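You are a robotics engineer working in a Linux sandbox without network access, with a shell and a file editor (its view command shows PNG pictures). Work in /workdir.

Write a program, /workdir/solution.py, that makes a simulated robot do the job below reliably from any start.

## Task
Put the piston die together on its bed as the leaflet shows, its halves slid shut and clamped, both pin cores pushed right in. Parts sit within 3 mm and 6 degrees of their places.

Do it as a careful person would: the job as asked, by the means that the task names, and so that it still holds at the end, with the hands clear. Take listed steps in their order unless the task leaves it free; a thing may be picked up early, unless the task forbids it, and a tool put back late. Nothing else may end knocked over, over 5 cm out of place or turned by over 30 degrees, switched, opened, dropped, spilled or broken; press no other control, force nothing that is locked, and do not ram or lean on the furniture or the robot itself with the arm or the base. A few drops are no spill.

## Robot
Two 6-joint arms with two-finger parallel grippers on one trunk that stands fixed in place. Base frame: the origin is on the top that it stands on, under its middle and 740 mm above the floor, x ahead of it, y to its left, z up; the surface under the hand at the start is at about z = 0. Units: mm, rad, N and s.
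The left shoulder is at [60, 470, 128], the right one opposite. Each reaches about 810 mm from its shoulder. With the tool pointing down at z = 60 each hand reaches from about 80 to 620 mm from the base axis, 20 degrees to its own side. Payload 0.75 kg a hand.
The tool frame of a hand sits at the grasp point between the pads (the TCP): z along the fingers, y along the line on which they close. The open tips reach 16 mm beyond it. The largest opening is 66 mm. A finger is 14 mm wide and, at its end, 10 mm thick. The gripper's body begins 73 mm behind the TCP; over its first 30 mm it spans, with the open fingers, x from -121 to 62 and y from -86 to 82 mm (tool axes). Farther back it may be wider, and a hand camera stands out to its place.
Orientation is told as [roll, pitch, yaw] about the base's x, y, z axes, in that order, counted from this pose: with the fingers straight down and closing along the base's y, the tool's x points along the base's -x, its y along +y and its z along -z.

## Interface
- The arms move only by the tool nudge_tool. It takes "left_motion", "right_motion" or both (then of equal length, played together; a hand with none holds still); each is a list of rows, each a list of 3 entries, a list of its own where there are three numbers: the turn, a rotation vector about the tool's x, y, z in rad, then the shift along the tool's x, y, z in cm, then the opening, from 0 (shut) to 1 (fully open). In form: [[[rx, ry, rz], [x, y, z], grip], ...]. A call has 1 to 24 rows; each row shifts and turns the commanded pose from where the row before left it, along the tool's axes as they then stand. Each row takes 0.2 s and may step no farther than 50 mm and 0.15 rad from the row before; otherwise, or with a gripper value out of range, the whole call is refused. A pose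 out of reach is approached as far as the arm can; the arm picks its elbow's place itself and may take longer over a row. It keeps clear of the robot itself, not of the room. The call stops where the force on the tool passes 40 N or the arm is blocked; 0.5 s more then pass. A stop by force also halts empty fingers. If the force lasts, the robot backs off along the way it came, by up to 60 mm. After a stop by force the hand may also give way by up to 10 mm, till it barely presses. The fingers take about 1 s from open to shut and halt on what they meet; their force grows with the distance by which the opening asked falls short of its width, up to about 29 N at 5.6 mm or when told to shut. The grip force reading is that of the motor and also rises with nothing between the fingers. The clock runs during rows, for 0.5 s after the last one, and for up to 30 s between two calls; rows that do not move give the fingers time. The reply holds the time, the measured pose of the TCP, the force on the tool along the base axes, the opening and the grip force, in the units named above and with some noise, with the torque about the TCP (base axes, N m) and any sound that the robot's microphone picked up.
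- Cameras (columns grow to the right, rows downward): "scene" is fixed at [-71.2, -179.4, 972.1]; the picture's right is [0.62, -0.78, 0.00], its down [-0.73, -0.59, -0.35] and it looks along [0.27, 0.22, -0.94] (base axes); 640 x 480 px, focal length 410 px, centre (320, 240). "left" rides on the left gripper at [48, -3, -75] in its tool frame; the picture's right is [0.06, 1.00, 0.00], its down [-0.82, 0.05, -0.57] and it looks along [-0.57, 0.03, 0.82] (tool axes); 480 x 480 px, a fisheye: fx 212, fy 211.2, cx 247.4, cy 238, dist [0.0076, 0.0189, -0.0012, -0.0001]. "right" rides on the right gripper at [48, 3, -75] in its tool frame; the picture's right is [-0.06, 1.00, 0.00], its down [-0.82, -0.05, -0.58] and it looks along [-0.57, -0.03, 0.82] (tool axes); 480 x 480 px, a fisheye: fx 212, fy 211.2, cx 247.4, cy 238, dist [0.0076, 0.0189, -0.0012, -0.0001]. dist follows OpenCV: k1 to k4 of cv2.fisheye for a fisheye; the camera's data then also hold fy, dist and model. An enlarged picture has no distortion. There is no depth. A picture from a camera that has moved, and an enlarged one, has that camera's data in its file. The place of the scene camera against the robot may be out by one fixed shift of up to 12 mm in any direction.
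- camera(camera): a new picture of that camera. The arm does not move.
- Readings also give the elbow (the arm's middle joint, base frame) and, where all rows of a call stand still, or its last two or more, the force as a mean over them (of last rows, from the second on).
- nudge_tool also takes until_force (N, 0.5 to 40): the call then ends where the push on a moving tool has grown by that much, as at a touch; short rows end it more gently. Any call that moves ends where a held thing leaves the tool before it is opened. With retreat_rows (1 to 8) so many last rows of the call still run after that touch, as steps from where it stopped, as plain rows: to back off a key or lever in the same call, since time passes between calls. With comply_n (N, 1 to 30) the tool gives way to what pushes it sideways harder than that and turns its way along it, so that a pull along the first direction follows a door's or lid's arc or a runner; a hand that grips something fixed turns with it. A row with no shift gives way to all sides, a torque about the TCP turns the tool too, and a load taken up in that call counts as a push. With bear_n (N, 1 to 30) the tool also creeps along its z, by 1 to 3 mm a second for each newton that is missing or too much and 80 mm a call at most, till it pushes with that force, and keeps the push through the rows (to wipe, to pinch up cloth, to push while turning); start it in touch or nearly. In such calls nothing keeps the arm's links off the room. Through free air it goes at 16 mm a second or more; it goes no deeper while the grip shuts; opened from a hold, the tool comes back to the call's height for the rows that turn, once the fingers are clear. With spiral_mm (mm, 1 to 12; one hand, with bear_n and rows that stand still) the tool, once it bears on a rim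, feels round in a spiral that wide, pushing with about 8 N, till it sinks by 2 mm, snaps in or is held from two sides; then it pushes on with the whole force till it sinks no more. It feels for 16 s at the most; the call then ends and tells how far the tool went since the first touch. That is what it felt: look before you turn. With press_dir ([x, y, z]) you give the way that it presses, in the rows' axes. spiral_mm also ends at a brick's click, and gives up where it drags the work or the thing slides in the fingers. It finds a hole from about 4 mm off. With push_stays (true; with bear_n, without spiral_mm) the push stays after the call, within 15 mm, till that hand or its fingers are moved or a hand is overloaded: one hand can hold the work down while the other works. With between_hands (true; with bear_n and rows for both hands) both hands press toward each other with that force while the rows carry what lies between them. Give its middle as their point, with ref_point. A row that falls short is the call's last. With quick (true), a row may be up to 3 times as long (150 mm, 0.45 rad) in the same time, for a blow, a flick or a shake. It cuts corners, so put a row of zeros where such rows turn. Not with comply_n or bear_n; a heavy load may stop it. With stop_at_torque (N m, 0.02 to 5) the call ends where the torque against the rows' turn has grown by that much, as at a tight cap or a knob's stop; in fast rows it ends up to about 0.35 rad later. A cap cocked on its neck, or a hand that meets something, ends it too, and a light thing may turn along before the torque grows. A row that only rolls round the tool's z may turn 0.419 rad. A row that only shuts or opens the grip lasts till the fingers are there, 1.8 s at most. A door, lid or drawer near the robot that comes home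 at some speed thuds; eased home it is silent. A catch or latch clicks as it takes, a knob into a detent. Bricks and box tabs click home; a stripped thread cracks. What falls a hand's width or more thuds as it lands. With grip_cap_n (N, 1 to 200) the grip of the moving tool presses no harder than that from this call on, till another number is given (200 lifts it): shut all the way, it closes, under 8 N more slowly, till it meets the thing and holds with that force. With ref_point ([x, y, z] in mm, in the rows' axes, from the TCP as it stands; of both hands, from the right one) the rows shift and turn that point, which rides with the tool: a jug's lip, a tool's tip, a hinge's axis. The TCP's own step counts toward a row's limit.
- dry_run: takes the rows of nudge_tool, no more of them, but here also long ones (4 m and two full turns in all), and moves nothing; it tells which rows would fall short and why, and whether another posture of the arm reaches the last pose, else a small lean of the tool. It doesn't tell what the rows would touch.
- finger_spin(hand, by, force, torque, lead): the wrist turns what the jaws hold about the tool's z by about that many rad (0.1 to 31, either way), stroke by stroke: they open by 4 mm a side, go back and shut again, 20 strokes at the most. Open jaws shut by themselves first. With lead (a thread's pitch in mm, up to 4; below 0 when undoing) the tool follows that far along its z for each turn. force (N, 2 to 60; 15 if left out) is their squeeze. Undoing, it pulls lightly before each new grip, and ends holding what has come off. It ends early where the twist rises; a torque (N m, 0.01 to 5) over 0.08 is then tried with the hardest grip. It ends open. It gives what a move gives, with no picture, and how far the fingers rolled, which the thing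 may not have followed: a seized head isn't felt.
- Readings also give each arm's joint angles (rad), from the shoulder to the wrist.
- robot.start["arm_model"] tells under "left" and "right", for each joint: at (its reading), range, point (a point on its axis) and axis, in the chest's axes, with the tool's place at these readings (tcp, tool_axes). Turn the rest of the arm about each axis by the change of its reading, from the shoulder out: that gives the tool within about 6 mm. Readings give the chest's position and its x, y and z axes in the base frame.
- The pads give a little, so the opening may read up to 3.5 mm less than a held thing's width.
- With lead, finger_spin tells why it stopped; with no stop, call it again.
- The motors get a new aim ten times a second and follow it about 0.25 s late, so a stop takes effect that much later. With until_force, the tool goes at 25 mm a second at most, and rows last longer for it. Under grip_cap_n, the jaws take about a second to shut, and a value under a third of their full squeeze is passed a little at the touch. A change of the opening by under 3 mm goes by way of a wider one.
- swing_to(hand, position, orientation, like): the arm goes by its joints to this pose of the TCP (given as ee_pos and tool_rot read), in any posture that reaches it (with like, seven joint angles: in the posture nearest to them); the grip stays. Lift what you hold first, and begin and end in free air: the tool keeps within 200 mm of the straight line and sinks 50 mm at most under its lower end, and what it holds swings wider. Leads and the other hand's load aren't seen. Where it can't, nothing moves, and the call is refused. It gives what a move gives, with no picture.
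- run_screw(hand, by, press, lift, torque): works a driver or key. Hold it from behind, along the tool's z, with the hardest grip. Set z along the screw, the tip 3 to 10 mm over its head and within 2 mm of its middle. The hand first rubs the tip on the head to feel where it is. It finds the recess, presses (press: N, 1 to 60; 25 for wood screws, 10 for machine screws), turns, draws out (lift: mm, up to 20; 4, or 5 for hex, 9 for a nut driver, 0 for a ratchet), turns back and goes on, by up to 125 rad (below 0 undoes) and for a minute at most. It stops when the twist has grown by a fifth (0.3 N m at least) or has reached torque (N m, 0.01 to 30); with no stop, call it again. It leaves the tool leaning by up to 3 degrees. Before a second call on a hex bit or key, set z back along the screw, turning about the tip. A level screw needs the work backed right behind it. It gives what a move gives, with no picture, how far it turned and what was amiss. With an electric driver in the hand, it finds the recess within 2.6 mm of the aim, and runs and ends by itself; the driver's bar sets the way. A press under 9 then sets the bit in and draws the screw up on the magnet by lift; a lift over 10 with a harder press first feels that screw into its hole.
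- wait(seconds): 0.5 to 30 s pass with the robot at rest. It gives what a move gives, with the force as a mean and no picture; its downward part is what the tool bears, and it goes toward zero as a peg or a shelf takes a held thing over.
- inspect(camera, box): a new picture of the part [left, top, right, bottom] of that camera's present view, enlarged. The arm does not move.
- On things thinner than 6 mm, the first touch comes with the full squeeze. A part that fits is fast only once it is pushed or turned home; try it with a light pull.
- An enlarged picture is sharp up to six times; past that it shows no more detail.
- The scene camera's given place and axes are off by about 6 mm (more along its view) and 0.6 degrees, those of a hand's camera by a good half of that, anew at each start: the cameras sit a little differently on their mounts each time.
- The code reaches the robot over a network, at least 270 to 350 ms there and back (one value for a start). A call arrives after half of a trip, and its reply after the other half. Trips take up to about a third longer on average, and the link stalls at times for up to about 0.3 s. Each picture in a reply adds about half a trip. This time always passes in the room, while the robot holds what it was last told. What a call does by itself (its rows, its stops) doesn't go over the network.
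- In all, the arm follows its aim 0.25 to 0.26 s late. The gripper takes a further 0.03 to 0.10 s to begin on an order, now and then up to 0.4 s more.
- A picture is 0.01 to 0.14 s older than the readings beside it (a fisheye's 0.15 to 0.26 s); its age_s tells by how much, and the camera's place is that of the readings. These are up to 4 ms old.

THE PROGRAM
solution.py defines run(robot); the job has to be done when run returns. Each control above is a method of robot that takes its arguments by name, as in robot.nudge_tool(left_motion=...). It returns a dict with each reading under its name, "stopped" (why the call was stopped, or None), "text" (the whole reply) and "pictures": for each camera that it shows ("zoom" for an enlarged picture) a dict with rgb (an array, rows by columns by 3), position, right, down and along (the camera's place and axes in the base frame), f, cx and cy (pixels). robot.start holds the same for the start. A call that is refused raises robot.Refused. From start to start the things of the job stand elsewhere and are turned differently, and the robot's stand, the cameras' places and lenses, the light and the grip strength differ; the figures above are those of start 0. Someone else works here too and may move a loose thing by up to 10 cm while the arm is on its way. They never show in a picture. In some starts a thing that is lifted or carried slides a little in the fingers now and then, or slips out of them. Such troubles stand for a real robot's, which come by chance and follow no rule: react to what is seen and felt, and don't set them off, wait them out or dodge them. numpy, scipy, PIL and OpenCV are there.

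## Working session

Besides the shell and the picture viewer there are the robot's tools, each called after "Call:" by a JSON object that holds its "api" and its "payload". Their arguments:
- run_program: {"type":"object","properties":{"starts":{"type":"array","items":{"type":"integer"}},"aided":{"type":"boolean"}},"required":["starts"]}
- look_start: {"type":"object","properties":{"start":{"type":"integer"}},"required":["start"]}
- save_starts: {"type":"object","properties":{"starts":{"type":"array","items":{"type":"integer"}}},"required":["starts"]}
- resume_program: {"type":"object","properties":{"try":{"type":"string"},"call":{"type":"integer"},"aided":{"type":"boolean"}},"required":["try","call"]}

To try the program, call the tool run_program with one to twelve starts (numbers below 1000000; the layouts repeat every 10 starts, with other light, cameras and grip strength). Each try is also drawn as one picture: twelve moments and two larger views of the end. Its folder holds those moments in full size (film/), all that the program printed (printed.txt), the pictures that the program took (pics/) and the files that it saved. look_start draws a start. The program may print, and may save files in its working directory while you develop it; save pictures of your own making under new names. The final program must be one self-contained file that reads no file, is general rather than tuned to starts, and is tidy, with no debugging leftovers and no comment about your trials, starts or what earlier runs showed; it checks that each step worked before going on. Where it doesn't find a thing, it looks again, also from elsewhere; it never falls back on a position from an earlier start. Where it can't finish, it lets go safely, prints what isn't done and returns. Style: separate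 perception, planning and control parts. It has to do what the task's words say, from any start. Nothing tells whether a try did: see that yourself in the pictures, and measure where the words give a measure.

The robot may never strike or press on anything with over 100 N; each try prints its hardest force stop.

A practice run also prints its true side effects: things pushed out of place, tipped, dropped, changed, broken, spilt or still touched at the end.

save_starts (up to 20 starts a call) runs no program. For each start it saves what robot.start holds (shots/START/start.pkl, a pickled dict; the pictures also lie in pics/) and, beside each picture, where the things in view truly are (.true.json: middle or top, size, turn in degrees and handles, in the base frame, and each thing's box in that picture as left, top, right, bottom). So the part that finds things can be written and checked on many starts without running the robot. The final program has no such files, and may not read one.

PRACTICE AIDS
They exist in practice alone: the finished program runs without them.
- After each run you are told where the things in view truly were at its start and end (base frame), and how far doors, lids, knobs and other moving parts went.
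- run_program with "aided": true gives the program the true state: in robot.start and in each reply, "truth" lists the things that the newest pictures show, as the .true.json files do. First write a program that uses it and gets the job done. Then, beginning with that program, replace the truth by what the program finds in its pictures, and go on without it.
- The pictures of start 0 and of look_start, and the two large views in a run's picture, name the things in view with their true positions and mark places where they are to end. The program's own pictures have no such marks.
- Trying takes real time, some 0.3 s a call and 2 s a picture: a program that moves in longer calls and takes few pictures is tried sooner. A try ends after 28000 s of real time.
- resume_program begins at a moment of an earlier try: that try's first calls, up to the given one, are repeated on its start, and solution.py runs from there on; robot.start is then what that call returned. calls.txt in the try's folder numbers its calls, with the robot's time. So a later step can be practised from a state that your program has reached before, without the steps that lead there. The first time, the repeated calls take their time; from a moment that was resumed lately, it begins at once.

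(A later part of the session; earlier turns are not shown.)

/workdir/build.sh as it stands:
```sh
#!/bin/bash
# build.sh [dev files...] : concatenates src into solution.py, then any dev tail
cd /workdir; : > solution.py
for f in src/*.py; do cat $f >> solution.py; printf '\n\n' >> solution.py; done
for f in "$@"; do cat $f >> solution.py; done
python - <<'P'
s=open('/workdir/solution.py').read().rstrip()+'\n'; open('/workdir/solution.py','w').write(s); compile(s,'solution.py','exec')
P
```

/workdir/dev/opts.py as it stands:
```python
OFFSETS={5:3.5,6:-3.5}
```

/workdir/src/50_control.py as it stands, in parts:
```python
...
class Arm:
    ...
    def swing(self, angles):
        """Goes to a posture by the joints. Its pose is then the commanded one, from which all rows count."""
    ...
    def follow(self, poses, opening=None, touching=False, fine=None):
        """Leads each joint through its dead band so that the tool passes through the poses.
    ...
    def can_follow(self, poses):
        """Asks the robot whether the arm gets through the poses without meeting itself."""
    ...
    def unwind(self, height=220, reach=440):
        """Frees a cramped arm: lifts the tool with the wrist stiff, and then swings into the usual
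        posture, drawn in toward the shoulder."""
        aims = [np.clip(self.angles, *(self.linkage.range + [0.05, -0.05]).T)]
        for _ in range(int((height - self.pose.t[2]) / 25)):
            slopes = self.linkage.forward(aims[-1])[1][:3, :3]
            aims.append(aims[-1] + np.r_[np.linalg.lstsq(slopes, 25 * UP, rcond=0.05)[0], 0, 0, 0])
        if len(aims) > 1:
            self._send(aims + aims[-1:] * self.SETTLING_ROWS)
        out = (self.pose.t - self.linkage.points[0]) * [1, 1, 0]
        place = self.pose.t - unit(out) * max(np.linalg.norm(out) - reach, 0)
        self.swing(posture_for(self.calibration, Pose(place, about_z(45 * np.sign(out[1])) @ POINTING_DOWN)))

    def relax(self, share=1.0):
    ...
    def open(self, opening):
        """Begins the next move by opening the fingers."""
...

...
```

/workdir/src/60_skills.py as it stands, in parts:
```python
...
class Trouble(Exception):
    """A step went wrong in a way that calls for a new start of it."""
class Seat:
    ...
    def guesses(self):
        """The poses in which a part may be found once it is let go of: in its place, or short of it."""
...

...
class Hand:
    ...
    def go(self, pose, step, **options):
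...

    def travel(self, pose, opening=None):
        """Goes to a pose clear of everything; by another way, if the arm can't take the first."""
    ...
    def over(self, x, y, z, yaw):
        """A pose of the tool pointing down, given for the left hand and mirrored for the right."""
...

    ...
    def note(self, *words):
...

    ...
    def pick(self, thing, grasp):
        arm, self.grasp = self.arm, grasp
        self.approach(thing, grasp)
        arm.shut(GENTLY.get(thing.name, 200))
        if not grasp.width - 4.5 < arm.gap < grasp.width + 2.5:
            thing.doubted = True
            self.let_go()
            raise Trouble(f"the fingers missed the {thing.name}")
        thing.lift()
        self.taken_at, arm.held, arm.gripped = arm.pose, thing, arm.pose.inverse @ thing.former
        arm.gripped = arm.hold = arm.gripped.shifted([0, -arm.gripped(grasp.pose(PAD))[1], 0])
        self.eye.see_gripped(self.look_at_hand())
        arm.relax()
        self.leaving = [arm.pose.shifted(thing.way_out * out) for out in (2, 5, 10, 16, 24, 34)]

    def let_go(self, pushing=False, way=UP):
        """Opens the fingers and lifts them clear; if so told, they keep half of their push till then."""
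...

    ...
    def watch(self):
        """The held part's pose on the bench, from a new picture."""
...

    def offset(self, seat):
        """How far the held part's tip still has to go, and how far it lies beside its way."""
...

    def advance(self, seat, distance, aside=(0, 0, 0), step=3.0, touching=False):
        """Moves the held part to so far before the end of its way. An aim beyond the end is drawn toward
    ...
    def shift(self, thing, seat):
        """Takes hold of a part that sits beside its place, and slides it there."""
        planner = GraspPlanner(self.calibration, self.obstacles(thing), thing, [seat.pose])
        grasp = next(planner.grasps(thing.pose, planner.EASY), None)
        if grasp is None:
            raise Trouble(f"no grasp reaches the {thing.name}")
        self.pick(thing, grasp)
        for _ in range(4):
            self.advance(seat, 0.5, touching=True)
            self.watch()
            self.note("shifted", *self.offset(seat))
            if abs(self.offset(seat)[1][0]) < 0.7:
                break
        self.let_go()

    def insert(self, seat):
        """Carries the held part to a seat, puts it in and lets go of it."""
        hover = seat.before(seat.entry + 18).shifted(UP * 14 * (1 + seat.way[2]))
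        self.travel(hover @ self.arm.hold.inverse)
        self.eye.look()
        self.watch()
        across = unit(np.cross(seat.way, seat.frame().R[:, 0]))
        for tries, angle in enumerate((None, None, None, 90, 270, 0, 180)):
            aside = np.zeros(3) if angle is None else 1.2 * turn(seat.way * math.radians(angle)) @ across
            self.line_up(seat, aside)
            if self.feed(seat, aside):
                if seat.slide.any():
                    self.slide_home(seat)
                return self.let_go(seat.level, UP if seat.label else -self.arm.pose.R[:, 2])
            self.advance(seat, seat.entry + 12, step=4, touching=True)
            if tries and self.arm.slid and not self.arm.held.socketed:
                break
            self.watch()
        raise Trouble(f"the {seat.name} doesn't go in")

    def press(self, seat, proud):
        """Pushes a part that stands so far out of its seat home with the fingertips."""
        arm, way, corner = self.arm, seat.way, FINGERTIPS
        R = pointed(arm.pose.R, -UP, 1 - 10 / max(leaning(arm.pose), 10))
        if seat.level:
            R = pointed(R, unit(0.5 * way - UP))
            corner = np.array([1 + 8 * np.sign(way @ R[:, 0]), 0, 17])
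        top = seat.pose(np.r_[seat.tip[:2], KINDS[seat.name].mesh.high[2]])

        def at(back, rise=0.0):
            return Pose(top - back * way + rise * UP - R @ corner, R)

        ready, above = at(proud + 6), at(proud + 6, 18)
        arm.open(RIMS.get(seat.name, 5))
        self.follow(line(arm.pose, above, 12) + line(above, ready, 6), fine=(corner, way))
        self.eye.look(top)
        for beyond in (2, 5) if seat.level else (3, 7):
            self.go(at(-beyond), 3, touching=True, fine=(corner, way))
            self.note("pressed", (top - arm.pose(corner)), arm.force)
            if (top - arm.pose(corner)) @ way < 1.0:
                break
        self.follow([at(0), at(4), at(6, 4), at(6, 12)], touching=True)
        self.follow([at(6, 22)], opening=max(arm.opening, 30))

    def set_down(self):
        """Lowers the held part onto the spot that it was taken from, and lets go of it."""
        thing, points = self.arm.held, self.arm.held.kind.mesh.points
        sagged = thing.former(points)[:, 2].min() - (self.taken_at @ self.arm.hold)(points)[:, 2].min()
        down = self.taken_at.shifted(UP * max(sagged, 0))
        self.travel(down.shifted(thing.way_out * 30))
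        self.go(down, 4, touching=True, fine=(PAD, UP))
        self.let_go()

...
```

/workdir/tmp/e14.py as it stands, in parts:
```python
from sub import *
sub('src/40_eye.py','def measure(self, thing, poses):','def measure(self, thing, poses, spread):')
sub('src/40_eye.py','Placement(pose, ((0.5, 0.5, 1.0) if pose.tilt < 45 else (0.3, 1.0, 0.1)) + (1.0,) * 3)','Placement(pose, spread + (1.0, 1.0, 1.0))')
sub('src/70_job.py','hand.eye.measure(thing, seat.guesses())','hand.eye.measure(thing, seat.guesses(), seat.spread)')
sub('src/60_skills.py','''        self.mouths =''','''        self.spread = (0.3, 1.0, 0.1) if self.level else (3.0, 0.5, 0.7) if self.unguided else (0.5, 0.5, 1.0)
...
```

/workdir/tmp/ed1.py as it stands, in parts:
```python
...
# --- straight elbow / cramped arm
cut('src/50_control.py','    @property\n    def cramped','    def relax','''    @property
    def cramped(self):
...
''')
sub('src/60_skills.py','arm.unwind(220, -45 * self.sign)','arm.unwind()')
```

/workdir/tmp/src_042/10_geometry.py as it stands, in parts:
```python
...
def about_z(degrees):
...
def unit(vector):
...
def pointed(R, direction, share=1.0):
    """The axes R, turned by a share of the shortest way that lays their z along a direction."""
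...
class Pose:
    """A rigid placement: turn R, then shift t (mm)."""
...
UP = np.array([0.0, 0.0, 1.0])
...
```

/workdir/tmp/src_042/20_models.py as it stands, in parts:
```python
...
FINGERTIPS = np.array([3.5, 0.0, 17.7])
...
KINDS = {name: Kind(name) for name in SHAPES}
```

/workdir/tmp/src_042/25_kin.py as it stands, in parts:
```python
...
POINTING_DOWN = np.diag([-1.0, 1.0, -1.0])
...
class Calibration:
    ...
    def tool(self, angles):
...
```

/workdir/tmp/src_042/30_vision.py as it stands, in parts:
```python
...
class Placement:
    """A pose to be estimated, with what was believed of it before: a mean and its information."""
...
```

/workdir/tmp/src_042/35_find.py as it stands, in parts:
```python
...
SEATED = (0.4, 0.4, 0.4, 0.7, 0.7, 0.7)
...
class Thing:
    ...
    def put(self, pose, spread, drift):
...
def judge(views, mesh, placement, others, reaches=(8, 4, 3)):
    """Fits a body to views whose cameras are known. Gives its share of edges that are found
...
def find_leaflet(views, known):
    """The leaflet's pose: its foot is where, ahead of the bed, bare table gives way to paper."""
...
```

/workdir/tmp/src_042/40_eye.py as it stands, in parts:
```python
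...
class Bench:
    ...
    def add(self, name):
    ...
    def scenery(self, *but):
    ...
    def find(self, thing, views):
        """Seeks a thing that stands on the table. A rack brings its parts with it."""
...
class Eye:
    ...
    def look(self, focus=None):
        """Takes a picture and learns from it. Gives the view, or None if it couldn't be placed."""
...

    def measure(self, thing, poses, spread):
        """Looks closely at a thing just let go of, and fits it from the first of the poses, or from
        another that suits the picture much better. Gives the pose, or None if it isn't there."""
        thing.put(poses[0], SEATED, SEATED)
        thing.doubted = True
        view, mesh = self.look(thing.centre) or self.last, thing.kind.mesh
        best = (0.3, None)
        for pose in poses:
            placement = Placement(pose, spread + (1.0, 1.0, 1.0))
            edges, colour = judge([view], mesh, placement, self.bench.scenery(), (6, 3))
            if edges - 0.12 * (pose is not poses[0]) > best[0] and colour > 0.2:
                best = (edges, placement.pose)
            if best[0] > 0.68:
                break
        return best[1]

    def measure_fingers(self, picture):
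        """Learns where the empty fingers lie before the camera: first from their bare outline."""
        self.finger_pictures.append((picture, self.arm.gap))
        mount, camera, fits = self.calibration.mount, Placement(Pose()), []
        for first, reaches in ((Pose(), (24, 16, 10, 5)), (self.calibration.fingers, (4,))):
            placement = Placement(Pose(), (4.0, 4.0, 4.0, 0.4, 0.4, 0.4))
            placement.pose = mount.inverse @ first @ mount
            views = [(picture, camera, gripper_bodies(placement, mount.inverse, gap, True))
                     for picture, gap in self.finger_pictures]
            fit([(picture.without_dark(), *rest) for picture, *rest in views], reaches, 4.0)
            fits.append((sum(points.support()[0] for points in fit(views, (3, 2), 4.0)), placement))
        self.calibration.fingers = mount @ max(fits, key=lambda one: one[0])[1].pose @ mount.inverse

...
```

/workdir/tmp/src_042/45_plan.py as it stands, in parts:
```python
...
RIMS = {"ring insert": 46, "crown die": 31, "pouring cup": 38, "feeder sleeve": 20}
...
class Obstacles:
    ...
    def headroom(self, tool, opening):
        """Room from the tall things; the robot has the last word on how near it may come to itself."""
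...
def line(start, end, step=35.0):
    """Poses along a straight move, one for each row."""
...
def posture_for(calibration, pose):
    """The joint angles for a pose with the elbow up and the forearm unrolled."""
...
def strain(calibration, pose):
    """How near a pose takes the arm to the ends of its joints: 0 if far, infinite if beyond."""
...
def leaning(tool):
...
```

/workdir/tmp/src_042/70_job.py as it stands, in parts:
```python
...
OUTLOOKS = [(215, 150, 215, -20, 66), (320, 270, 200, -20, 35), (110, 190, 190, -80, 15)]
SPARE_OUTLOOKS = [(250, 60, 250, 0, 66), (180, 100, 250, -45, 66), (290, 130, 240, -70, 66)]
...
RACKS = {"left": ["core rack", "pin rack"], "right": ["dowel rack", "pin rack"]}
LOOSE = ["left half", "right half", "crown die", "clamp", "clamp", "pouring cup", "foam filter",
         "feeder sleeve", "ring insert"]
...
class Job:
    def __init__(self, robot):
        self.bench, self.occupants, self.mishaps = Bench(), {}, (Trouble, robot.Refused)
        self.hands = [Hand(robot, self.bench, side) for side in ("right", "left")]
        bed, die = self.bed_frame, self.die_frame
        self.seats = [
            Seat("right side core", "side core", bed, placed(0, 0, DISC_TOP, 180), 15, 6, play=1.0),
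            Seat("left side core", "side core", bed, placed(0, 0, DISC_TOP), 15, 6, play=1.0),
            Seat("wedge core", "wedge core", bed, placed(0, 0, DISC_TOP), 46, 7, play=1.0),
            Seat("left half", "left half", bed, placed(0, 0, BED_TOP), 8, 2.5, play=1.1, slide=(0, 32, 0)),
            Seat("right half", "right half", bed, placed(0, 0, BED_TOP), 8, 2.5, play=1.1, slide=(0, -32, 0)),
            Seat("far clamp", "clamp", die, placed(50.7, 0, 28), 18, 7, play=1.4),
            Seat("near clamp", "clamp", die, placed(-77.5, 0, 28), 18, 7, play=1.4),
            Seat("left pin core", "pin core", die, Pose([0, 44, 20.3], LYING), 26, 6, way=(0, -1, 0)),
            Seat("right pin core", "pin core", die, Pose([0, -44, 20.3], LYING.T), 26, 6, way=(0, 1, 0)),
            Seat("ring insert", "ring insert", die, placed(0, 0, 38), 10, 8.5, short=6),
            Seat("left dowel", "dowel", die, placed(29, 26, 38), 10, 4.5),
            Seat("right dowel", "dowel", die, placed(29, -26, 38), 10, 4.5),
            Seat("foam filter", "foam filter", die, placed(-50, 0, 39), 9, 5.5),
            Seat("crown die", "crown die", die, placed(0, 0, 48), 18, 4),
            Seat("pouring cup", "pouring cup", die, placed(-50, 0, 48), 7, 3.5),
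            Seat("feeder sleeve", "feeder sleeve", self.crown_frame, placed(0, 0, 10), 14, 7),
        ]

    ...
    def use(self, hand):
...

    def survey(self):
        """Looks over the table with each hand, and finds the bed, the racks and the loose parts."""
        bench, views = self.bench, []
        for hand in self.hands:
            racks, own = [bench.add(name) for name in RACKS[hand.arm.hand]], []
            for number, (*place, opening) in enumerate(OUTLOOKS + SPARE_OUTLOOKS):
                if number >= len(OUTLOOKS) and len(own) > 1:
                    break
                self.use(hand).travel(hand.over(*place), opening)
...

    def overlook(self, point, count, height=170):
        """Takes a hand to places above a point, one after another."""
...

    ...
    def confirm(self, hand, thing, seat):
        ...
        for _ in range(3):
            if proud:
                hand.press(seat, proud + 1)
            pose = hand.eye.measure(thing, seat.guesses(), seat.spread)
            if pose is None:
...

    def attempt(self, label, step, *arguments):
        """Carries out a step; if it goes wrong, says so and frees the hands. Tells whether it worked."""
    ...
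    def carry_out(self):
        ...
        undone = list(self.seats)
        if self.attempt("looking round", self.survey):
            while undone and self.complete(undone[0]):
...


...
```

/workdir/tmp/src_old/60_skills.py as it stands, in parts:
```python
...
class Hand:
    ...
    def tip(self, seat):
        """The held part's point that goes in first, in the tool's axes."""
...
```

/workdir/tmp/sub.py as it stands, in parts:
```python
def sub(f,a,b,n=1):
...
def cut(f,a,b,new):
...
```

```bash
cd /workdir/tmp; cat > ed2.py <<'EOF'
from sub import *
sub('src/50_control.py','''        self.swing(posture_for(self.calibration, Pose(place, about_z(45 * np.sign(out[1])) @ POINTING_DOWN)))
''','''        bearing = math.degrees(math.atan2(out[1], out[0]))
        self.swing(posture_for(self.calibration, Pose(place, about_z(bearing) @ POINTING_DOWN)))
''')
# --- repeatable survey
sub('src/70_job.py','''        bed, die = self.bed_frame, self.die_frame
''','''        self.racks = {side: [self.bench.add(name) for name in names] for side, names in RACKS.items()}
        self.loose = [self.bench.add(name) for name in LOOSE]
        bed, die = self.bed_frame, self.die_frame
''')
cut('src/70_job.py','    def survey(self):','    def overlook','''    def look_round(self, hand):
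        """Takes a hand over its side of the table and finds the bed and the racks. Gives the views."""
        views = []
        for number, (*place, opening) in enumerate(OUTLOOKS + SPARE_OUTLOOKS):
            if number >= len(OUTLOOKS) and len(views) > 1:
                break
            self.use(hand).travel(hand.over(*place), opening)
            view = hand.eye.look()
            hand.eye.measure_fingers(hand.eye.last.picture)
            views += [view] if view else []
            for rack in self.racks[hand.arm.hand]:
                if rack.pose is None:
                    self.bench.find(rack, views)
        if not views:
            raise Trouble("the bed isn't to be seen")
        return views

    def survey(self):
        """Looks over the table with each hand, and finds all that is on it."""
        for hand in self.hands:
            if hand.arm.cramped:
                hand.arm.unwind()
        views = [view for hand in self.hands for view in self.look_round(hand)]
        self.bench.leaflet = find_leaflet(views, self.bench.scenery())
        for thing in self.loose:
            self.bench.find(thing, views)

''')
sub('src/70_job.py','''        if self.attempt("looking round", self.survey):''','''        if any(self.attempt("looking round", self.survey) for _ in range(3)):''')
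# --- measure
cut('src/40_eye.py','    def measure(self, thing','    def measure_fingers','''    def measure(self, thing, poses, spread, sure):
        """Looks closely at a thing just let go of, and fits it from the first of the poses, or from
        another that suits the picture much better, till a `sure` share of its edges is found.
        Gives the pose, or None if it isn't there."""
        thing.put(poses[0], SEATED, SEATED)
        thing.doubted = True
        view, mesh = self.look(thing.centre) or self.last, thing.kind.mesh
        best = (0.3, None)
        for pose in poses:
            placement = Placement(pose, spread + (1.0, 1.0, 1.0))
            edges, colour = judge([view], mesh, placement, self.bench.scenery(), (6, 3))
            merit = edges - 0.12 * (pose is not poses[0])
            if merit > best[0] and colour > 0.2:
                best = (merit, placement.pose)
                if edges > sure:
                    break
        return best[1]

''')
sub('src/70_job.py','hand.eye.measure(thing, seat.guesses(), seat.spread)','hand.eye.measure(thing, seat.guesses(), seat.spread, 0.89 if seat.unguided else 0.68)')
# --- shift
cut('src/60_skills.py','''        for _ in range(4):
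            self.advance(seat, 0.5, touching=True)''','        self.let_go()\n\n    def insert','''        aside = np.zeros(3)
        for _ in range(5):
            self.advance(seat, max(self.offset(seat)[0], 0.5), aside, touching=True)
            self.watch()
            beside = self.offset(seat)[1]
            self.note("shifted", *self.offset(seat))
            if abs(beside[0]) < 0.7:
                break
            aside = aside - 0.5 * beside
''')
# --- press
cut('src/60_skills.py','    def press(self, seat, proud):','    def set_down','''    def crosswise(self, tool, opening):
        """The tool's axes after a quarter turn where it stands, if the arm can make one either way."""
        poses = [Pose(tool.t, about_z(quarter) @ tool.R) for quarter in (90, -90)]
        obstacles, roll = self.obstacles(), self.arm.angles[5]
        for pose in sorted(poses, key=lambda pose: abs(posture_for(self.calibration, pose)[5])):
            if (strain(self.calibration, pose) < 3 and abs(posture_for(self.calibration, pose)[5] - roll) < 2.2
                    and obstacles.headroom(pose, opening) > 4 and self.arm.can_follow(line(self.arm.pose, pose))):
                return pose.R
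        return tool.R

    def press(self, seat, proud):
        """Pushes a part that stands so far out of its seat home with the fingertips, and tells whether
        they got there. A rim is pressed across the line of the last hold, about which it may have tipped."""
        arm, way, corner = self.arm, seat.way, FINGERTIPS
        top = seat.pose(np.r_[seat.tip[:2], KINDS[seat.name].mesh.high[2]])
        R = pointed(arm.pose.R, -UP, 1 - 10 / max(leaning(arm.pose), 10))
        if seat.level:
            R = pointed(R, unit(0.5 * way - UP))
            corner = np.array([1 + 8 * np.sign(way @ R[:, 0]), 0, 17])
        elif seat.name in RIMS:
            R = self.crosswise(Pose(top + UP * (proud + 24), pointed(R, -UP)), RIMS[seat.name])

        def at(back, rise=0.0):
            return Pose(top - back * way + rise * UP - R @ corner, R)

        ready, above = at(proud + 6), at(proud + 6, 18)
        arm.open(RIMS.get(seat.name, 5))
        self.follow(line(arm.pose, above, 12) + line(above, ready, 6), fine=(corner, way))
        self.eye.look(top)
        for beyond in (2, 5) if seat.level else (3, 7):
            self.go(at(-beyond), 3, touching=True, fine=(corner, way))
            short = (top - arm.pose(corner)) @ way
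            self.note("pressed", (top - arm.pose(corner)), arm.force)
            if short < 1.0:
                break
        self.follow([at(0), at(4), at(6, 4), at(6, 12)], touching=True)
        self.follow([at(6, 22)], opening=max(arm.opening, 30))
        return short < 2.5

''')
sub('src/70_job.py','''            if proud:
                hand.press(seat, proud + 1)
''','''            for _ in range(3 * bool(proud)):
                if hand.press(seat, proud + 1):
                    break
''')
EOF
python ed2.py; cd ..; sed -n '/^def pointed/,/^def /p' src/10_geometry.py; sed -n '/^class Pose/,/^def /p' src/10_geometry.py; grep -h "grasp .* ring insert" runs/04[12]_*/trace.txt runs/03[14]_*/trace.txt | awk '{print $3,$6,$7}' | sort | uniq -c | sort -k4 -n | tail -8; for n in 7 8; do for d in runs/04[12]_* runs/034_*; do awk -v k=$n '/^== /{n=$2} n==k' $d/trace.txt | grep pressed; done; done | sed 's/  */ /g' | head -30
```

```text
def pointed(R, direction, share=1.0):
    """The axes R, turned by a share of the shortest way that lays their z along a direction."""
    axis = np.cross(R[:, 2], direction)
    return turn(share * unit(axis) * math.atan2(np.linalg.norm(axis), R[:, 2] @ direction)) @ R


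def square(matrix):
class Pose:
    """A rigid placement: turn R, then shift t (mm)."""

    def __init__(self, t=(0, 0, 0), R=None):
        self.t = np.array(t, float)
        self.R = np.eye(3) if R is None else np.array(R, float)

    def __matmul__(self, other):
        return Pose(self.R @ other.t + self.t, self.R @ other.R)

    def __call__(self, points):
        return np.asarray(points, float) @ self.R.T + self.t

    @property
    def inverse(self):
        return Pose(-self.R.T @ self.t, self.R.T)

    @property
    def yaw(self):
        return math.degrees(math.atan2(self.R[1, 0] - self.R[0, 1], self.R[0, 0] + self.R[1, 1]))

    @property
    def tilt(self):
        return math.degrees(math.acos(np.clip(self.R[2, 2], -1, 1)))

    def shifted(self, by):
        return Pose(self.t + by, self.R)

    def stepped(self, step):
        """Shifted by step[:3] and turned about its own origin by step[3:], in the parent's axes."""
        return Pose(self.t + step[:3], turn(step[3:]) @ self.R)

    def minus(self, other):
        """The step that leads from the other pose to this one."""
        return np.r_[self.t - other.t, turn_vector(self.R @ other.R.T)]

    def toward(self, other, share):
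        return self.stepped(other.minus(self) * share)


UP = np.array([0.0, 0.0, 1.0])
MIRROR = Pose(R=np.diag([1.0, -1.0, 1.0]))


def placed(x=0.0, y=0.0, z=0.0, yaw=0.0):
      1 left 1.44 0.00
      2 left 0.10 0.00
      3 left 0.05 0.00
      3 left 0.06 0.00
      4 left 0.01 0.00
      4 left 0.02 0.00
      4 left 0.04 0.00
      5 left 0.07 0.00
 [190] pressed [-0.83 -0.82 1.55] [-1.3 6.9 0.1]
```

```bash
cd /workdir; echo "" > dev/opts.py; ./build.sh dev/log.py dev/trace.py; export OMP_NUM_THREADS=1; (timeout 560 python -u dev/smoke.py 7 9 10 > tmp/a.txt 2>&1 &); timeout 560 python -u dev/smoke.py 0 9 10 > tmp/b.txt 2>&1; sleep 15; tail -20 tmp/a.txt tmp/b.txt
```

```text
tail: option used in invalid context -- 2
```

```bash
cd /workdir; for f in a b; do tail -n 22 tmp/$f.txt | cut -c1-170; done
```

```text
== 9 ring insert 16 cpu=31
== 9 ring insert at call 16 t=35 wall=1797909285 cpu=31
  [17] grasp left 10.87 51.80 0.02 0.00 ring insert
  [22] at grasp [-0.02 -0.05  0.03]
  [24] look failed
  [30] line 6.65 [-0.2  -0.07  0.  ] 0.14
  [31] feed 6.70 [0.15 0.04 0.  ] [0 0 0]
FAKE seated from [-0.04  0.06  6.68]
  [36] pressed [-0.3   0.41 -1.65] [0 0 0]
  [37] pressed [-0.16 -0.14  6.9 ] [0 0 0]
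    judge [0.86 0.97]
  [40] done [0.18 0.01 0.5 ] 0.21
True
sim 78.90000000000036 real 46.643245458602905
== 9 ring insert 16 cpu=31
== 9 ring insert at call 16 t=36 wall=1797909286 cpu=31
  [17] grasp left 11.58 51.80 0.02 0.00 ring insert
  [22] at grasp [ 0.04 -0.12  0.05]
  [24] look failed
  [30] line 6.46 [-0.01  0.01  0.  ] 0.07
  [31] feed 6.50 [-0.02 -0.01  0.  ] [0 0 0]
FAKE seated from [ 0.04 -0.03  6.58]
  [36] pressed [ 0.14 -0.02  3.22] [0 0 0]
    judge [0.87 0.96]
  [39] done [-0.09 -0.09  0.12] 0.23
True
sim 78.05000000000035 real 45.79204273223877
```

Call:
{"api": "run_program", "payload": {"starts": [157,164,165,166,167,168,169,170,171,172,173,174]}}

```text
start 157: the program ran to its end; ended at 979 s after 433 calls; force stops 0; side effects: none; picture: runs/043_start157/film.png
truly, at the start (base frame, mm): side core middle [275.0, 321.0, 28.0], turned 90.0 degrees; side core middle [275.0, 219.0, 28.0], turned -90.0 degrees; wedge core middle [275.0, 270.0, 28.0], turned -90.0 degrees; left die half middle [324.0, 134.0, 24.0], turned -102.0 degrees; die clamp middle [34.0, 119.0, 17.0], turned -114.0 degrees; pin core middle [170.0, 236.0, 15.0], turned 0.0 degrees; dowel middle [206.0, -435.0, 19.0], turned -90.0 degrees; right die half middle [338.0, -133.0, 24.0], turned -129.0 degrees; die clamp middle [142.0, 152.0, 17.0], turned -88.0 degrees; pin core middle [170.0, -336.0, 15.0], turned 180.0 degrees; dowel middle [254.0, -435.0, 19.0], turned -90.0 degrees; ring insert middle [44.0, 246.0, 5.0], turned -100.0 degrees; crown die middle [358.0, -320.0, 12.0], turned -61.0 degrees; feeder sleeve middle [-13.0, -93.0, 18.0], turned -66.0 degrees; foam filter middle [140.0, -176.0, 9.0], turned -122.0 degrees; pouring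 cup middle [12.0, -313.0, 20.0], turned -96.0 degrees
truly, at the end (base frame, mm): side core middle [210.0, -38.0, 35.0], turned 90.0 degrees; wedge core middle [210.0, -50.0, 35.0], turned 90.0 degrees; left die half middle [197.0, -28.0, 46.0], turned -90.0 degrees; die clamp middle [134.0, -50.0, 67.0], turned 90.0 degrees; pin core middle [210.0, -9.0, 42.0], turned 72.0 degrees; dowel middle [239.0, -75.0, 75.0], turned 104.0 degrees; right die half middle [197.0, -72.0, 46.0], turned -90.0 degrees; die clamp middle [260.0, -50.0, 67.0], turned -90.0 degrees; pin core middle [210.0, -90.0, 42.0], turned 82.0 degrees; dowel middle [240.0, -23.0, 75.0], turned 178.0 degrees; crown die middle [215.0, -48.0, 82.0], turned -91.0 degrees; feeder sleeve middle [211.0, -48.0, 98.0], turned -109.0 degrees; foam filter middle [160.0, -50.0, 69.0], turned -49.0 degrees; pouring cup middle [160.0, -50.0, 90.0], turned 39.0 degrees; leaflet middle [546.0, -109.0, 133.0], turned -90.0 degrees

start 164: the program ran to its end; ended at 1273 s after 541 calls; force stops 0; side effects: none; picture: runs/043_start164/film.png
truly, at the start (base frame, mm): side core middle [275.0, 421.0, 28.0], turned 90.0 degrees; side core middle [275.0, 319.0, 28.0], turned -90.0 degrees; wedge core middle [275.0, 370.0, 28.0], turned -90.0 degrees; left die half middle [184.0, 198.0, 24.0], turned -86.0 degrees; die clamp middle [132.0, 258.0, 17.0], turned -57.0 degrees; pin core middle [170.0, 336.0, 15.0], turned 0.0 degrees; dowel middle [206.0, -335.0, 19.0], turned -90.0 degrees; right die half middle [240.0, -150.0, 24.0], turned -82.0 degrees; die clamp middle [71.0, 179.0, 17.0], turned -84.0 degrees; pin core middle [170.0, -236.0, 15.0], turned 180.0 degrees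; dowel middle [254.0, -335.0, 19.0], turned -90.0 degrees; ring insert middle [45.0, 342.0, 5.0], turned -74.0 degrees; crown die middle [346.0, -245.0, 12.0], turned -113.0 degrees; feeder sleeve middle [78.0, -85.0, 18.0], turned -119.0 degrees; foam filter middle [64.0, -156.0, 9.0], turned -86.0 degrees; pouring cup middle [17.0, -271.0, 20.0], turned -117.0 degrees
truly, at the end (base frame, mm): side core middle [210.0, 38.0, 35.0], turned -90.0 degrees; wedge core middle [210.0, 50.0, 35.0], turned 90.0 degrees; left die half middle [197.0, 72.0, 46.0], turned -90.0 degrees; die clamp middle [133.0, 49.0, 67.0], turned 90.0 degrees; pin core middle [210.0, 90.0, 42.0], turned 84.0 degrees; dowel middle [239.0, 23.0, 75.0], turned 180.0 degrees; right die half middle [198.0, 27.0, 46.0], turned -90.0 degrees; die clamp middle [261.0, 49.0, 67.0], turned -90.0 degrees; pin core middle [210.0, 9.0, 42.0], turned 100.0 degrees; dowel middle [239.0, 75.0, 75.0], turned -61.0 degrees; crown die middle [214.0, 48.0, 82.0], turned -90.0 degrees; feeder sleeve middle [210.0, 48.0, 98.0], turned 164.0 degrees; foam filter middle [160.0, 49.0, 69.0], turned 63.0 degrees; pouring cup middle [160.0, 48.0, 90.0], turned -158.0 degrees; leaflet middle [470.0, 99.0, 133.0], turned -96.0 degrees
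14:ok260

start 165: the program ran to its end; ended at 973 s after 432 calls; force stops 0; side effects: none; picture: runs/043_start165/film.png
truly, at the start (base frame, mm): side core middle [275.0, 371.0, 28.0], turned 90.0 degrees; side core middle [275.0, 269.0, 28.0], turned -90.0 degrees; wedge core middle [275.0, 320.0, 28.0], turned -90.0 degrees; left die half middle [334.0, 167.0, 24.0], turned -106.0 degrees; die clamp middle [123.0, 200.0, 17.0], turned -56.0 degrees; pin core middle [170.0, 286.0, 15.0], turned 0.0 degrees; dowel middle [206.0, -385.0, 19.0], turned -90.0 degrees; right die half middle [205.0, -201.0, 24.0], turned -97.0 degrees; die clamp middle [129.0, 146.0, 17.0], turned -63.0 degrees; pin core middle [170.0, -286.0, 15.0], turned 180.0 degrees; dowel middle [254.0, -385.0, 19.0], turned -90.0 degrees; ring insert middle [20.0, 279.0, 5.0], turned -76.0 degrees; crown die middle [340.0, -246.0, 12.0], turned -91.0 degrees; feeder sleeve middle [45.0, -88.0, 18.0], turned -59.0 degrees; foam filter middle [37.0, -261.0, 9.0], turned -91.0 degrees; pouring cup middle [95.0, -291.0, 20.0], turned -86.0 degrees
truly, at the end (base frame, mm): side core middle [210.0, 12.0, 35.0], turned 90.0 degrees; wedge core middle [210.0, 0.0, 35.0], turned 90.0 degrees; left die half middle [197.0, 22.0, 46.0], turned -90.0 degrees; die clamp middle [133.0, 0.0, 67.0], turned -90.0 degrees; pin core middle [210.0, 41.0, 42.0], turned 93.0 degrees; dowel middle [239.0, -25.0, 75.0], turned 90.0 degrees; right die half middle [197.0, -22.0, 46.0], turned -90.0 degrees; die clamp middle [261.0, 0.0, 67.0], turned -90.0 degrees; pin core middle [210.0, -40.0, 42.0], turned 80.0 degrees; dowel middle [240.0, 27.0, 75.0], turned 121.0 degrees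; crown die middle [215.0, 2.0, 82.0], turned -91.0 degrees; feeder sleeve middle [211.0, 2.0, 98.0], turned 160.0 degrees; foam filter middle [161.0, 0.0, 69.0], turned -98.0 degrees; pouring cup middle [161.0, 1.0, 90.0], turned -96.0 degrees; leaflet middle [510.0, -131.0, 133.0], turned -89.0 degrees

start 166: the program ran to its end; ended at 208 s after 64 calls; force stops 0; side effects: none; picture: runs/043_start166/film.png
truly, at the start (base frame, mm): side core middle [275.0, 421.0, 28.0], turned 90.0 degrees; side core middle [275.0, 319.0, 28.0], turned -90.0 degrees; wedge core middle [275.0, 370.0, 28.0], turned -90.0 degrees; left die half middle [169.0, 210.0, 24.0], turned -117.0 degrees; die clamp middle [81.0, 109.0, 17.0], turned -116.0 degrees; pin core middle [170.0, 336.0, 15.0], turned 0.0 degrees; dowel middle [206.0, -335.0, 19.0], turned -90.0 degrees; right die half middle [193.0, -116.0, 24.0], turned -51.0 degrees; die clamp middle [12.0, 235.0, 17.0], turned -93.0 degrees; pin core middle [170.0, -236.0, 15.0], turned 180.0 degrees; dowel middle [254.0, -335.0, 19.0], turned -90.0 degrees; ring insert middle [67.0, 321.0, 5.0], turned -58.0 degrees; crown die middle [357.0, -198.0, 12.0], turned -107.0 degrees; feeder sleeve middle [57.0, -68.0, 18.0], turned -106.0 degrees; foam filter middle [59.0, -183.0, 9.0], turned -72.0 degrees; pouring cup middle [96.0, -291.0, 20.0], turned -110.0 degrees
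truly, at the end (base frame, mm): side core middle [275.0, 421.0, 28.0], turned 90.0 degrees; side core middle [275.0, 319.0, 28.0], turned -90.0 degrees; wedge core middle [275.0, 370.0, 28.0], turned -90.0 degrees; left die half middle [169.0, 210.0, 24.0], turned -117.0 degrees; die clamp middle [81.0, 109.0, 17.0], turned -116.0 degrees; pin core middle [170.0, 336.0, 15.0], turned 0.0 degrees; dowel middle [206.0, -335.0, 19.0], turned -90.0 degrees; right die half middle [193.0, -116.0, 24.0], turned -51.0 degrees; die clamp middle [12.0, 235.0, 17.0], turned -93.0 degrees; pin core middle [170.0, -236.0, 15.0], turned 180.0 degrees; dowel middle [254.0, -335.0, 19.0], turned -90.0 degrees; ring insert middle [67.0, 321.0, 5.0], turned -58.0 degrees; crown die middle [357.0, -198.0, 12.0], turned -107.0 degrees; feeder sleeve middle [57.0, -68.0, 18.0], turned -106.0 degrees; foam filter middle [59.0, -183.0, 9.0], turned -72.0 degrees; pouring cup middle [96.0, -291.0, 20.0], turned -110.0 degrees

start 167: the program ran to its end; ended at 968 s after 448 calls; force stops 0; side effects: none; picture: runs/043_start167/film.png
truly, at the start (base frame, mm): side core middle [275.0, 321.0, 28.0], turned 90.0 degrees; side core middle [275.0, 219.0, 28.0], turned -90.0 degrees; wedge core middle [275.0, 270.0, 28.0], turned -90.0 degrees; left die half middle [324.0, 134.0, 24.0], turned -102.0 degrees; die clamp middle [34.0, 119.0, 17.0], turned -114.0 degrees; pin core middle [170.0, 236.0, 15.0], turned 0.0 degrees; dowel middle [206.0, -435.0, 19.0], turned -90.0 degrees; right die half middle [338.0, -133.0, 24.0], turned -129.0 degrees; die clamp middle [142.0, 152.0, 17.0], turned -88.0 degrees; pin core middle [170.0, -336.0, 15.0], turned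 180.0 degrees; dowel middle [254.0, -435.0, 19.0], turned -90.0 degrees; ring insert middle [44.0, 246.0, 5.0], turned -100.0 degrees; crown die middle [358.0, -320.0, 12.0], turned -61.0 degrees; feeder sleeve middle [-13.0, -93.0, 18.0], turned -66.0 degrees; foam filter middle [140.0, -176.0, 9.0], turned -122.0 degrees; pouring cup middle [12.0, -313.0, 20.0], turned -96.0 degrees
truly, at the end (base frame, mm): side core middle [210.0, -38.0, 35.0], turned 90.0 degrees; wedge core middle [210.0, -50.0, 35.0], turned 90.0 degrees; left die half middle [197.0, -28.0, 46.0], turned -90.0 degrees; die clamp middle [134.0, -50.0, 67.0], turned -91.0 degrees; pin core middle [210.0, -9.0, 42.0], turned 76.0 degrees; dowel middle [239.0, -76.0, 75.0], turned 105.0 degrees; right die half middle [197.0, -72.0, 46.0], turned -90.0 degrees; die clamp middle [261.0, -50.0, 67.0], turned -91.0 degrees; pin core middle [210.0, -91.0, 42.0], turned 94.0 degrees; dowel middle [240.0, -24.0, 75.0], turned 135.0 degrees; crown die middle [215.0, -49.0, 82.0], turned -91.0 degrees; feeder sleeve middle [211.0, -49.0, 98.0], turned -112.0 degrees; foam filter middle [160.0, -50.0, 69.0], turned 154.0 degrees; pouring cup middle [160.0, -49.0, 90.0], turned -34.0 degrees; leaflet middle [546.0, -109.0, 133.0], turned -90.0 degrees

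start 168: the program ran to its end; ended at 789 s after 336 calls; force stops 0; side effects: none; picture: runs/043_start168/film.png
truly, at the start (base frame, mm): side core middle [275.0, 321.0, 28.0], turned 90.0 degrees; side core middle [275.0, 219.0, 28.0], turned -90.0 degrees; wedge core middle [275.0, 270.0, 28.0], turned -90.0 degrees; left die half middle [294.0, 112.0, 24.0], turned -114.0 degrees; die clamp middle [153.0, 97.0, 17.0], turned -103.0 degrees; pin core middle [170.0, 236.0, 15.0], turned 0.0 degrees; dowel middle [206.0, -435.0, 19.0], turned -90.0 degrees; right die half middle [307.0, -226.0, 24.0], turned -85.0 degrees; die clamp middle [66.0, 196.0, 17.0], turned -78.0 degrees; pin core middle [170.0, -336.0, 15.0], turned 180.0 degrees; dowel middle [254.0, -435.0, 19.0], turned -90.0 degrees; ring insert middle [54.0, 287.0, 5.0], turned -64.0 degrees; crown die middle [268.0, -312.0, 12.0], turned -89.0 degrees; feeder sleeve middle [116.0, -161.0, 18.0], turned -113.0 degrees; foam filter middle [-1.0, -204.0, 9.0], turned -109.0 degrees; pouring cup middle [159.0, -253.0, 20.0], turned -99.0 degrees
truly, at the end (base frame, mm): side core middle [210.0, -38.0, 35.0], turned 90.0 degrees; side core middle [210.0, -62.0, 35.0], turned -90.0 degrees; wedge core middle [210.0, -50.0, 35.0], turned 90.0 degrees; left die half middle [197.0, -28.0, 46.0], turned -90.0 degrees; die clamp middle [261.0, -50.0, 67.0], turned 89.0 degrees; pin core middle [170.0, 236.0, 15.0], turned 0.0 degrees; dowel middle [206.0, -435.0, 19.0], turned -90.0 degrees; right die half middle [197.0, -72.0, 46.0], turned -90.0 degrees; die clamp middle [67.0, 22.0, 8.0], turned -11.0 degrees; pin core middle [170.0, -336.0, 15.0], turned 180.0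 degrees; dowel middle [254.0, -435.0, 19.0], turned -90.0 degrees; ring insert middle [54.0, 287.0, 5.0], turned -64.0 degrees; crown die middle [268.0, -312.0, 12.0], turned -89.0 degrees; feeder sleeve middle [116.0, -161.0, 18.0], turned -113.0 degrees; foam filter middle [-1.0, -204.0, 9.0], turned -109.0 degrees; pouring cup middle [159.0, -253.0, 20.0], turned -99.0 degrees
6:FAIL398

start 169: the program ran to its end; ended at 902 s after 397 calls; force stops 0; side effects: none; picture: runs/043_start169/film.png
truly, at the start (base frame, mm): side core middle [275.0, 371.0, 28.0], turned 90.0 degrees; side core middle [275.0, 269.0, 28.0], turned -90.0 degrees; wedge core middle [275.0, 320.0, 28.0], turned -90.0 degrees; left die half middle [181.0, 186.0, 24.0], turned -81.0 degrees; die clamp middle [11.0, 130.0, 17.0], turned -71.0 degrees; pin core middle [170.0, 286.0, 15.0], turned 0.0 degrees; dowel middle [206.0, -385.0, 19.0], turned -90.0 degrees; right die half middle [211.0, -169.0, 24.0], turned -81.0 degrees; die clamp middle [89.0, 276.0, 17.0], turned -67.0 degrees; pin core middle [170.0, -286.0, 15.0], turned 180.0 degrees; dowel middle [254.0, -385.0, 19.0], turned -90.0 degrees; ring insert middle [14.0, 276.0, 5.0], turned -119.0 degrees; crown die middle [316.0, -291.0, 12.0], turned -115.0 degrees; feeder sleeve middle [70.0, -37.0, 18.0], turned -101.0 degrees; foam filter middle [75.0, -228.0, 9.0], turned -90.0 degrees; pouring cup middle [11.0, -238.0, 20.0], turned -77.0 degrees
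truly, at the end (base frame, mm): side core middle [210.0, 12.0, 35.0], turned 90.0 degrees; wedge core middle [210.0, 0.0, 35.0], turned 90.0 degrees; left die half middle [197.0, 22.0, 46.0], turned -90.0 degrees; die clamp middle [261.0, 0.0, 67.0], turned 90.0 degrees; pin core middle [210.0, 41.0, 42.0], turned 92.0 degrees; dowel middle [239.0, -26.0, 75.0], turned 134.0 degrees; right die half middle [197.0, -22.0, 46.0], turned -90.0 degrees; die clamp middle [133.0, 0.0, 67.0], turned 89.0 degrees; pin core middle [210.0, -40.0, 42.0], turned 78.0 degrees; dowel middle [239.0, 26.0, 75.0], turned 165.0 degrees; crown die middle [215.0, 0.0, 82.0], turned -90.0 degrees; feeder sleeve middle [211.0, 1.0, 98.0], turned 107.0 degrees; foam filter middle [160.0, 1.0, 69.0], turned 66.0 degrees; pouring cup middle [160.0, 0.0, 90.0], turned -75.0 degrees; leaflet middle [504.0, 91.0, 133.0], turned -97.0 degrees

start 170: the program ran to its end; ended at 1006 s after 448 calls; force stops 0; side effects: none; picture: runs/043_start170/film.png
truly, at the start (base frame, mm): side core middle [275.0, 421.0, 28.0], turned 90.0 degrees; side core middle [275.0, 319.0, 28.0], turned -90.0 degrees; wedge core middle [275.0, 370.0, 28.0], turned -90.0 degrees; left die half middle [235.0, 186.0, 24.0], turned -103.0 degrees; die clamp middle [69.0, 140.0, 17.0], turned -73.0 degrees; pin core middle [170.0, 336.0, 15.0], turned 0.0 degrees; dowel middle [206.0, -335.0, 19.0], turned -90.0 degrees; right die half middle [268.0, -101.0, 24.0], turned -106.0 degrees; die clamp middle [108.0, 283.0, 17.0], turned -94.0 degrees; pin core middle [170.0, -236.0, 15.0], turned 180.0 degrees; dowel middle [254.0, -335.0, 19.0], turned -90.0 degrees; ring insert middle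 [32.0, 334.0, 5.0], turned -81.0 degrees; crown die middle [368.0, -226.0, 12.0], turned -96.0 degrees; feeder sleeve middle [9.0, -105.0, 18.0], turned -66.0 degrees; foam filter middle [8.0, -162.0, 9.0], turned -98.0 degrees; pouring cup middle [41.0, -274.0, 20.0], turned -121.0 degrees
truly, at the end (base frame, mm): side core middle [210.0, 38.0, 35.0], turned -90.0 degrees; wedge core middle [210.0, 50.0, 35.0], turned 90.0 degrees; left die half middle [197.0, 72.0, 46.0], turned -90.0 degrees; die clamp middle [260.0, 50.0, 67.0], turned -90.0 degrees; pin core middle [210.0, 91.0, 42.0], turned 115.0 degrees; dowel middle [239.0, 24.0, 75.0], turned 179.0 degrees; right die half middle [197.0, 28.0, 46.0], turned -90.0 degrees; die clamp middle [133.0, 50.0, 67.0], turned 89.0 degrees; pin core middle [210.0, 10.0, 42.0], turned 82.0 degrees; dowel middle [239.0, 76.0, 75.0], turned -75.0 degrees; crown die middle [213.0, 50.0, 82.0], turned -90.0 degrees; feeder sleeve middle [209.0, 49.0, 98.0], turned -109.0 degrees; foam filter middle [159.0, 50.0, 69.0], turned -92.0 degrees; pouring cup middle [159.0, 50.0, 90.0], turned -44.0 degrees; leaflet middle [509.0, 110.0, 133.0], turned -83.0 degrees

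start 171: the program ran to its end; ended at 980 s after 443 calls; force stops 0; side effects: none; picture: runs/043_start171/film.png
truly, at the start (base frame, mm): side core middle [275.0, 371.0, 28.0], turned 90.0 degrees; side core middle [275.0, 269.0, 28.0], turned -90.0 degrees; wedge core middle [275.0, 320.0, 28.0], turned -90.0 degrees; left die half middle [304.0, 185.0, 24.0], turned -96.0 degrees; die clamp middle [52.0, 81.0, 17.0], turned -101.0 degrees; pin core middle [170.0, 286.0, 15.0], turned 0.0 degrees; dowel middle [206.0, -385.0, 19.0], turned -90.0 degrees; right die half middle [333.0, -164.0, 24.0], turned -102.0 degrees; die clamp middle [-8.0, 141.0, 17.0], turned -90.0 degrees; pin core middle [170.0, -286.0, 15.0], turned 180.0 degrees; dowel middle [254.0, -385.0, 19.0], turned -90.0 degrees; ring insert middle [103.0, 224.0, 5.0], turned -122.0 degrees; crown die middle [355.0, -307.0, 12.0], turned -54.0 degrees; feeder sleeve middle [26.0, -114.0, 18.0], turned -111.0 degrees; foam filter middle [130.0, -162.0, 9.0], turned -69.0 degrees; pouring cup middle [14.0, -309.0, 20.0], turned -88.0 degrees
truly, at the end (base frame, mm): side core middle [210.0, 12.0, 35.0], turned 90.0 degrees; side core middle [210.0, -12.0, 35.0], turned -90.0 degrees; wedge core middle [210.0, 0.0, 35.0], turned 90.0 degrees; left die half middle [197.0, 22.0, 46.0], turned -90.0 degrees; die clamp middle [260.0, 0.0, 67.0], turned -90.0 degrees; pin core middle [210.0, 41.0, 42.0], turned 103.0 degrees; dowel middle [239.0, -26.0, 75.0], turned 135.0 degrees; right die half middle [197.0, -22.0, 46.0], turned -90.0 degrees; die clamp middle [134.0, 0.0, 67.0], turned 90.0 degrees; pin core middle [210.0, -41.0, 42.0], turned 9.0 degrees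; dowel middle [239.0, 26.0, 75.0], turned 150.0 degrees; crown die middle [215.0, 1.0, 82.0], turned -90.0 degrees; feeder sleeve middle [210.0, 1.0, 98.0], turned -136.0 degrees; foam filter middle [160.0, 1.0, 69.0], turned 80.0 degrees; pouring cup middle [160.0, 1.0, 90.0], turned -71.0 degrees

start 172: the program ran to its end; ended at 920 s after 404 calls; force stops 0; side effects: none; picture: runs/043_start172/film.png
truly, at the start (base frame, mm): side core middle [275.0, 421.0, 28.0], turned 90.0 degrees; side core middle [275.0, 319.0, 28.0], turned -90.0 degrees; wedge core middle [275.0, 370.0, 28.0], turned -90.0 degrees; left die half middle [237.0, 210.0, 24.0], turned -60.0 degrees; die clamp middle [85.0, 176.0, 17.0], turned -121.0 degrees; pin core middle [170.0, 336.0, 15.0], turned 0.0 degrees; dowel middle [206.0, -335.0, 19.0], turned -90.0 degrees; right die half middle [295.0, -109.0, 24.0], turned -82.0 degrees; die clamp middle [132.0, 187.0, 17.0], turned -113.0 degrees; pin core middle [170.0, -236.0, 15.0], turned 180.0 degrees; dowel middle [254.0, -335.0, 19.0], turned -90.0 degrees; ring insert middle [27.0, 300.0, 5.0], turned -85.0 degrees; crown die middle [336.0, -219.0, 12.0], turned -74.0 degrees; feeder sleeve middle [37.0, -109.0, 18.0], turned -129.0 degrees; foam filter middle [1.0, -161.0, 9.0], turned -112.0 degrees; pouring cup middle [0.0, -291.0, 20.0], turned -122.0 degrees
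truly, at the end (base frame, mm): side core middle [210.0, 38.0, 35.0], turned -90.0 degrees; wedge core middle [210.0, 50.0, 35.0], turned 90.0 degrees; left die half middle [197.0, 72.0, 46.0], turned -90.0 degrees; die clamp middle [133.0, 50.0, 67.0], turned 90.0 degrees; pin core middle [210.0, 91.0, 42.0], turned 100.0 degrees; dowel middle [239.0, 24.0, 75.0], turned -150.0 degrees; right die half middle [197.0, 28.0, 46.0], turned -90.0 degrees; die clamp middle [261.0, 50.0, 67.0], turned -90.0 degrees; pin core middle [211.0, 10.0, 42.0], turned 74.0 degrees; dowel middle [239.0, 76.0, 75.0], turned 18.0 degrees; crown die middle [214.0, 49.0, 82.0], turned -90.0 degrees; feeder sleeve middle [210.0, 49.0, 98.0], turned 176.0 degrees; foam filter middle [160.0, 50.0, 69.0], turned 38.0 degrees; pouring cup middle [160.0, 51.0, 90.0], turned -48.0 degrees

start 173: the program ran to its end; ended at 3279 s after 1115 calls; force stops 0; side effects: none; picture: runs/043_start173/film.png
truly, at the start (base frame, mm): side core middle [275.0, 421.0, 28.0], turned 90.0 degrees; side core middle [275.0, 319.0, 28.0], turned -90.0 degrees; wedge core middle [275.0, 370.0, 28.0], turned -90.0 degrees; left die half middle [300.0, 192.0, 24.0], turned -117.0 degrees; die clamp middle [183.0, 204.0, 17.0], turned -98.0 degrees; pin core middle [170.0, 336.0, 15.0], turned 0.0 degrees; dowel middle [206.0, -335.0, 19.0], turned -90.0 degrees; right die half middle [219.0, -113.0, 24.0], turned -57.0 degrees; die clamp middle [1.0, 219.0, 17.0], turned -116.0 degrees; pin core middle [170.0, -236.0, 15.0], turned 180.0 degrees; dowel middle [254.0, -335.0, 19.0], turned -90.0 degrees; ring insert middle [121.0, 260.0, 5.0], turned -54.0 degrees; crown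 die middle [340.0, -249.0, 12.0], turned -66.0 degrees; feeder sleeve middle [49.0, -140.0, 18.0], turned -63.0 degrees; foam filter middle [99.0, -180.0, 9.0], turned -80.0 degrees; pouring cup middle [92.0, -257.0, 20.0], turned -66.0 degrees
truly, at the end (base frame, mm): side core middle [210.0, 62.0, 35.0], turned 90.0 degrees; side core middle [210.0, 38.0, 35.0], turned -90.0 degrees; wedge core middle [210.0, 50.0, 35.0], turned 90.0 degrees; left die half middle [197.0, 72.0, 46.0], turned -90.0 degrees; die clamp middle [260.0, 50.0, 67.0], turned -90.0 degrees; pin core middle [210.0, 91.0, 42.0], turned 91.0 degrees; right die half middle [197.0, 28.0, 46.0], turned -90.0 degrees; die clamp middle [134.0, 50.0, 67.0], turned 90.0 degrees; pin core middle [210.0, 10.0, 42.0], turned 63.0 degrees; dowel middle [239.0, 76.0, 75.0], turned -30.0 degrees; ring insert middle [210.0, 50.0, 65.0], turned -40.0 degrees; crown die middle [215.0, 51.0, 82.0], turned -90.0 degrees; feeder sleeve middle [49.0, -140.0, 18.0], turned -63.0 degrees; foam filter middle [160.0, 50.0, 69.0], turned 63.0 degrees; pouring cup middle [308.0, -135.0, 20.0], turned 51.0 degrees; leaflet middle [515.0, 152.0, 133.0], turned -91.0 degrees
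14:FAIL2408

start 174: the program ran to its end; ended at 1056 s after 468 calls; force stops 0; side effects: none; picture: runs/043_start174/film.png
truly, at the start (base frame, mm): side core middle [275.0, 421.0, 28.0], turned 90.0 degrees; side core middle [275.0, 319.0, 28.0], turned -90.0 degrees; wedge core middle [275.0, 370.0, 28.0], turned -90.0 degrees; left die half middle [184.0, 198.0, 24.0], turned -86.0 degrees; die clamp middle [132.0, 258.0, 17.0], turned -57.0 degrees; pin core middle [170.0, 336.0, 15.0], turned 0.0 degrees; dowel middle [206.0, -335.0, 19.0], turned -90.0 degrees; right die half middle [240.0, -150.0, 24.0], turned -82.0 degrees; die clamp middle [71.0, 179.0, 17.0], turned -84.0 degrees; pin core middle [170.0, -236.0, 15.0], turned 180.0 degrees; dowel middle [254.0, -335.0, 19.0], turned -90.0 degrees; ring insert middle [45.0, 342.0, 5.0], turned -74.0 degrees; crown die middle [346.0, -245.0, 12.0], turned -113.0 degrees; feeder sleeve middle [78.0, -85.0, 18.0], turned -119.0 degrees; foam filter middle [64.0, -156.0, 9.0], turned -86.0 degrees; pouring cup middle [17.0, -271.0, 20.0], turned -117.0 degrees
truly, at the end (base frame, mm): side core middle [210.0, 38.0, 35.0], turned -90.0 degrees; wedge core middle [210.0, 50.0, 35.0], turned 90.0 degrees; left die half middle [197.0, 73.0, 46.0], turned -90.0 degrees; die clamp middle [133.0, 50.0, 67.0], turned 90.0 degrees; pin core middle [210.0, 91.0, 42.0], turned 65.0 degrees; dowel middle [239.0, 24.0, 75.0], turned 150.0 degrees; right die half middle [197.0, 28.0, 46.0], turned -90.0 degrees; die clamp middle [260.0, 50.0, 67.0], turned -90.0 degrees; pin core middle [210.0, 10.0, 42.0], turned 176.0 degrees; dowel middle [239.0, 76.0, 75.0], turned 29.0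 degrees; crown die middle [214.0, 50.0, 82.0], turned -90.0 degrees; feeder sleeve middle [210.0, 50.0, 98.0], turned 163.0 degrees; foam filter middle [160.0, 51.0, 69.0], turned 60.0 degrees; pouring cup middle [160.0, 51.0, 90.0], turned -99.0 degrees; leaflet middle [470.0, 99.0, 133.0], turned -96.0 degrees
```

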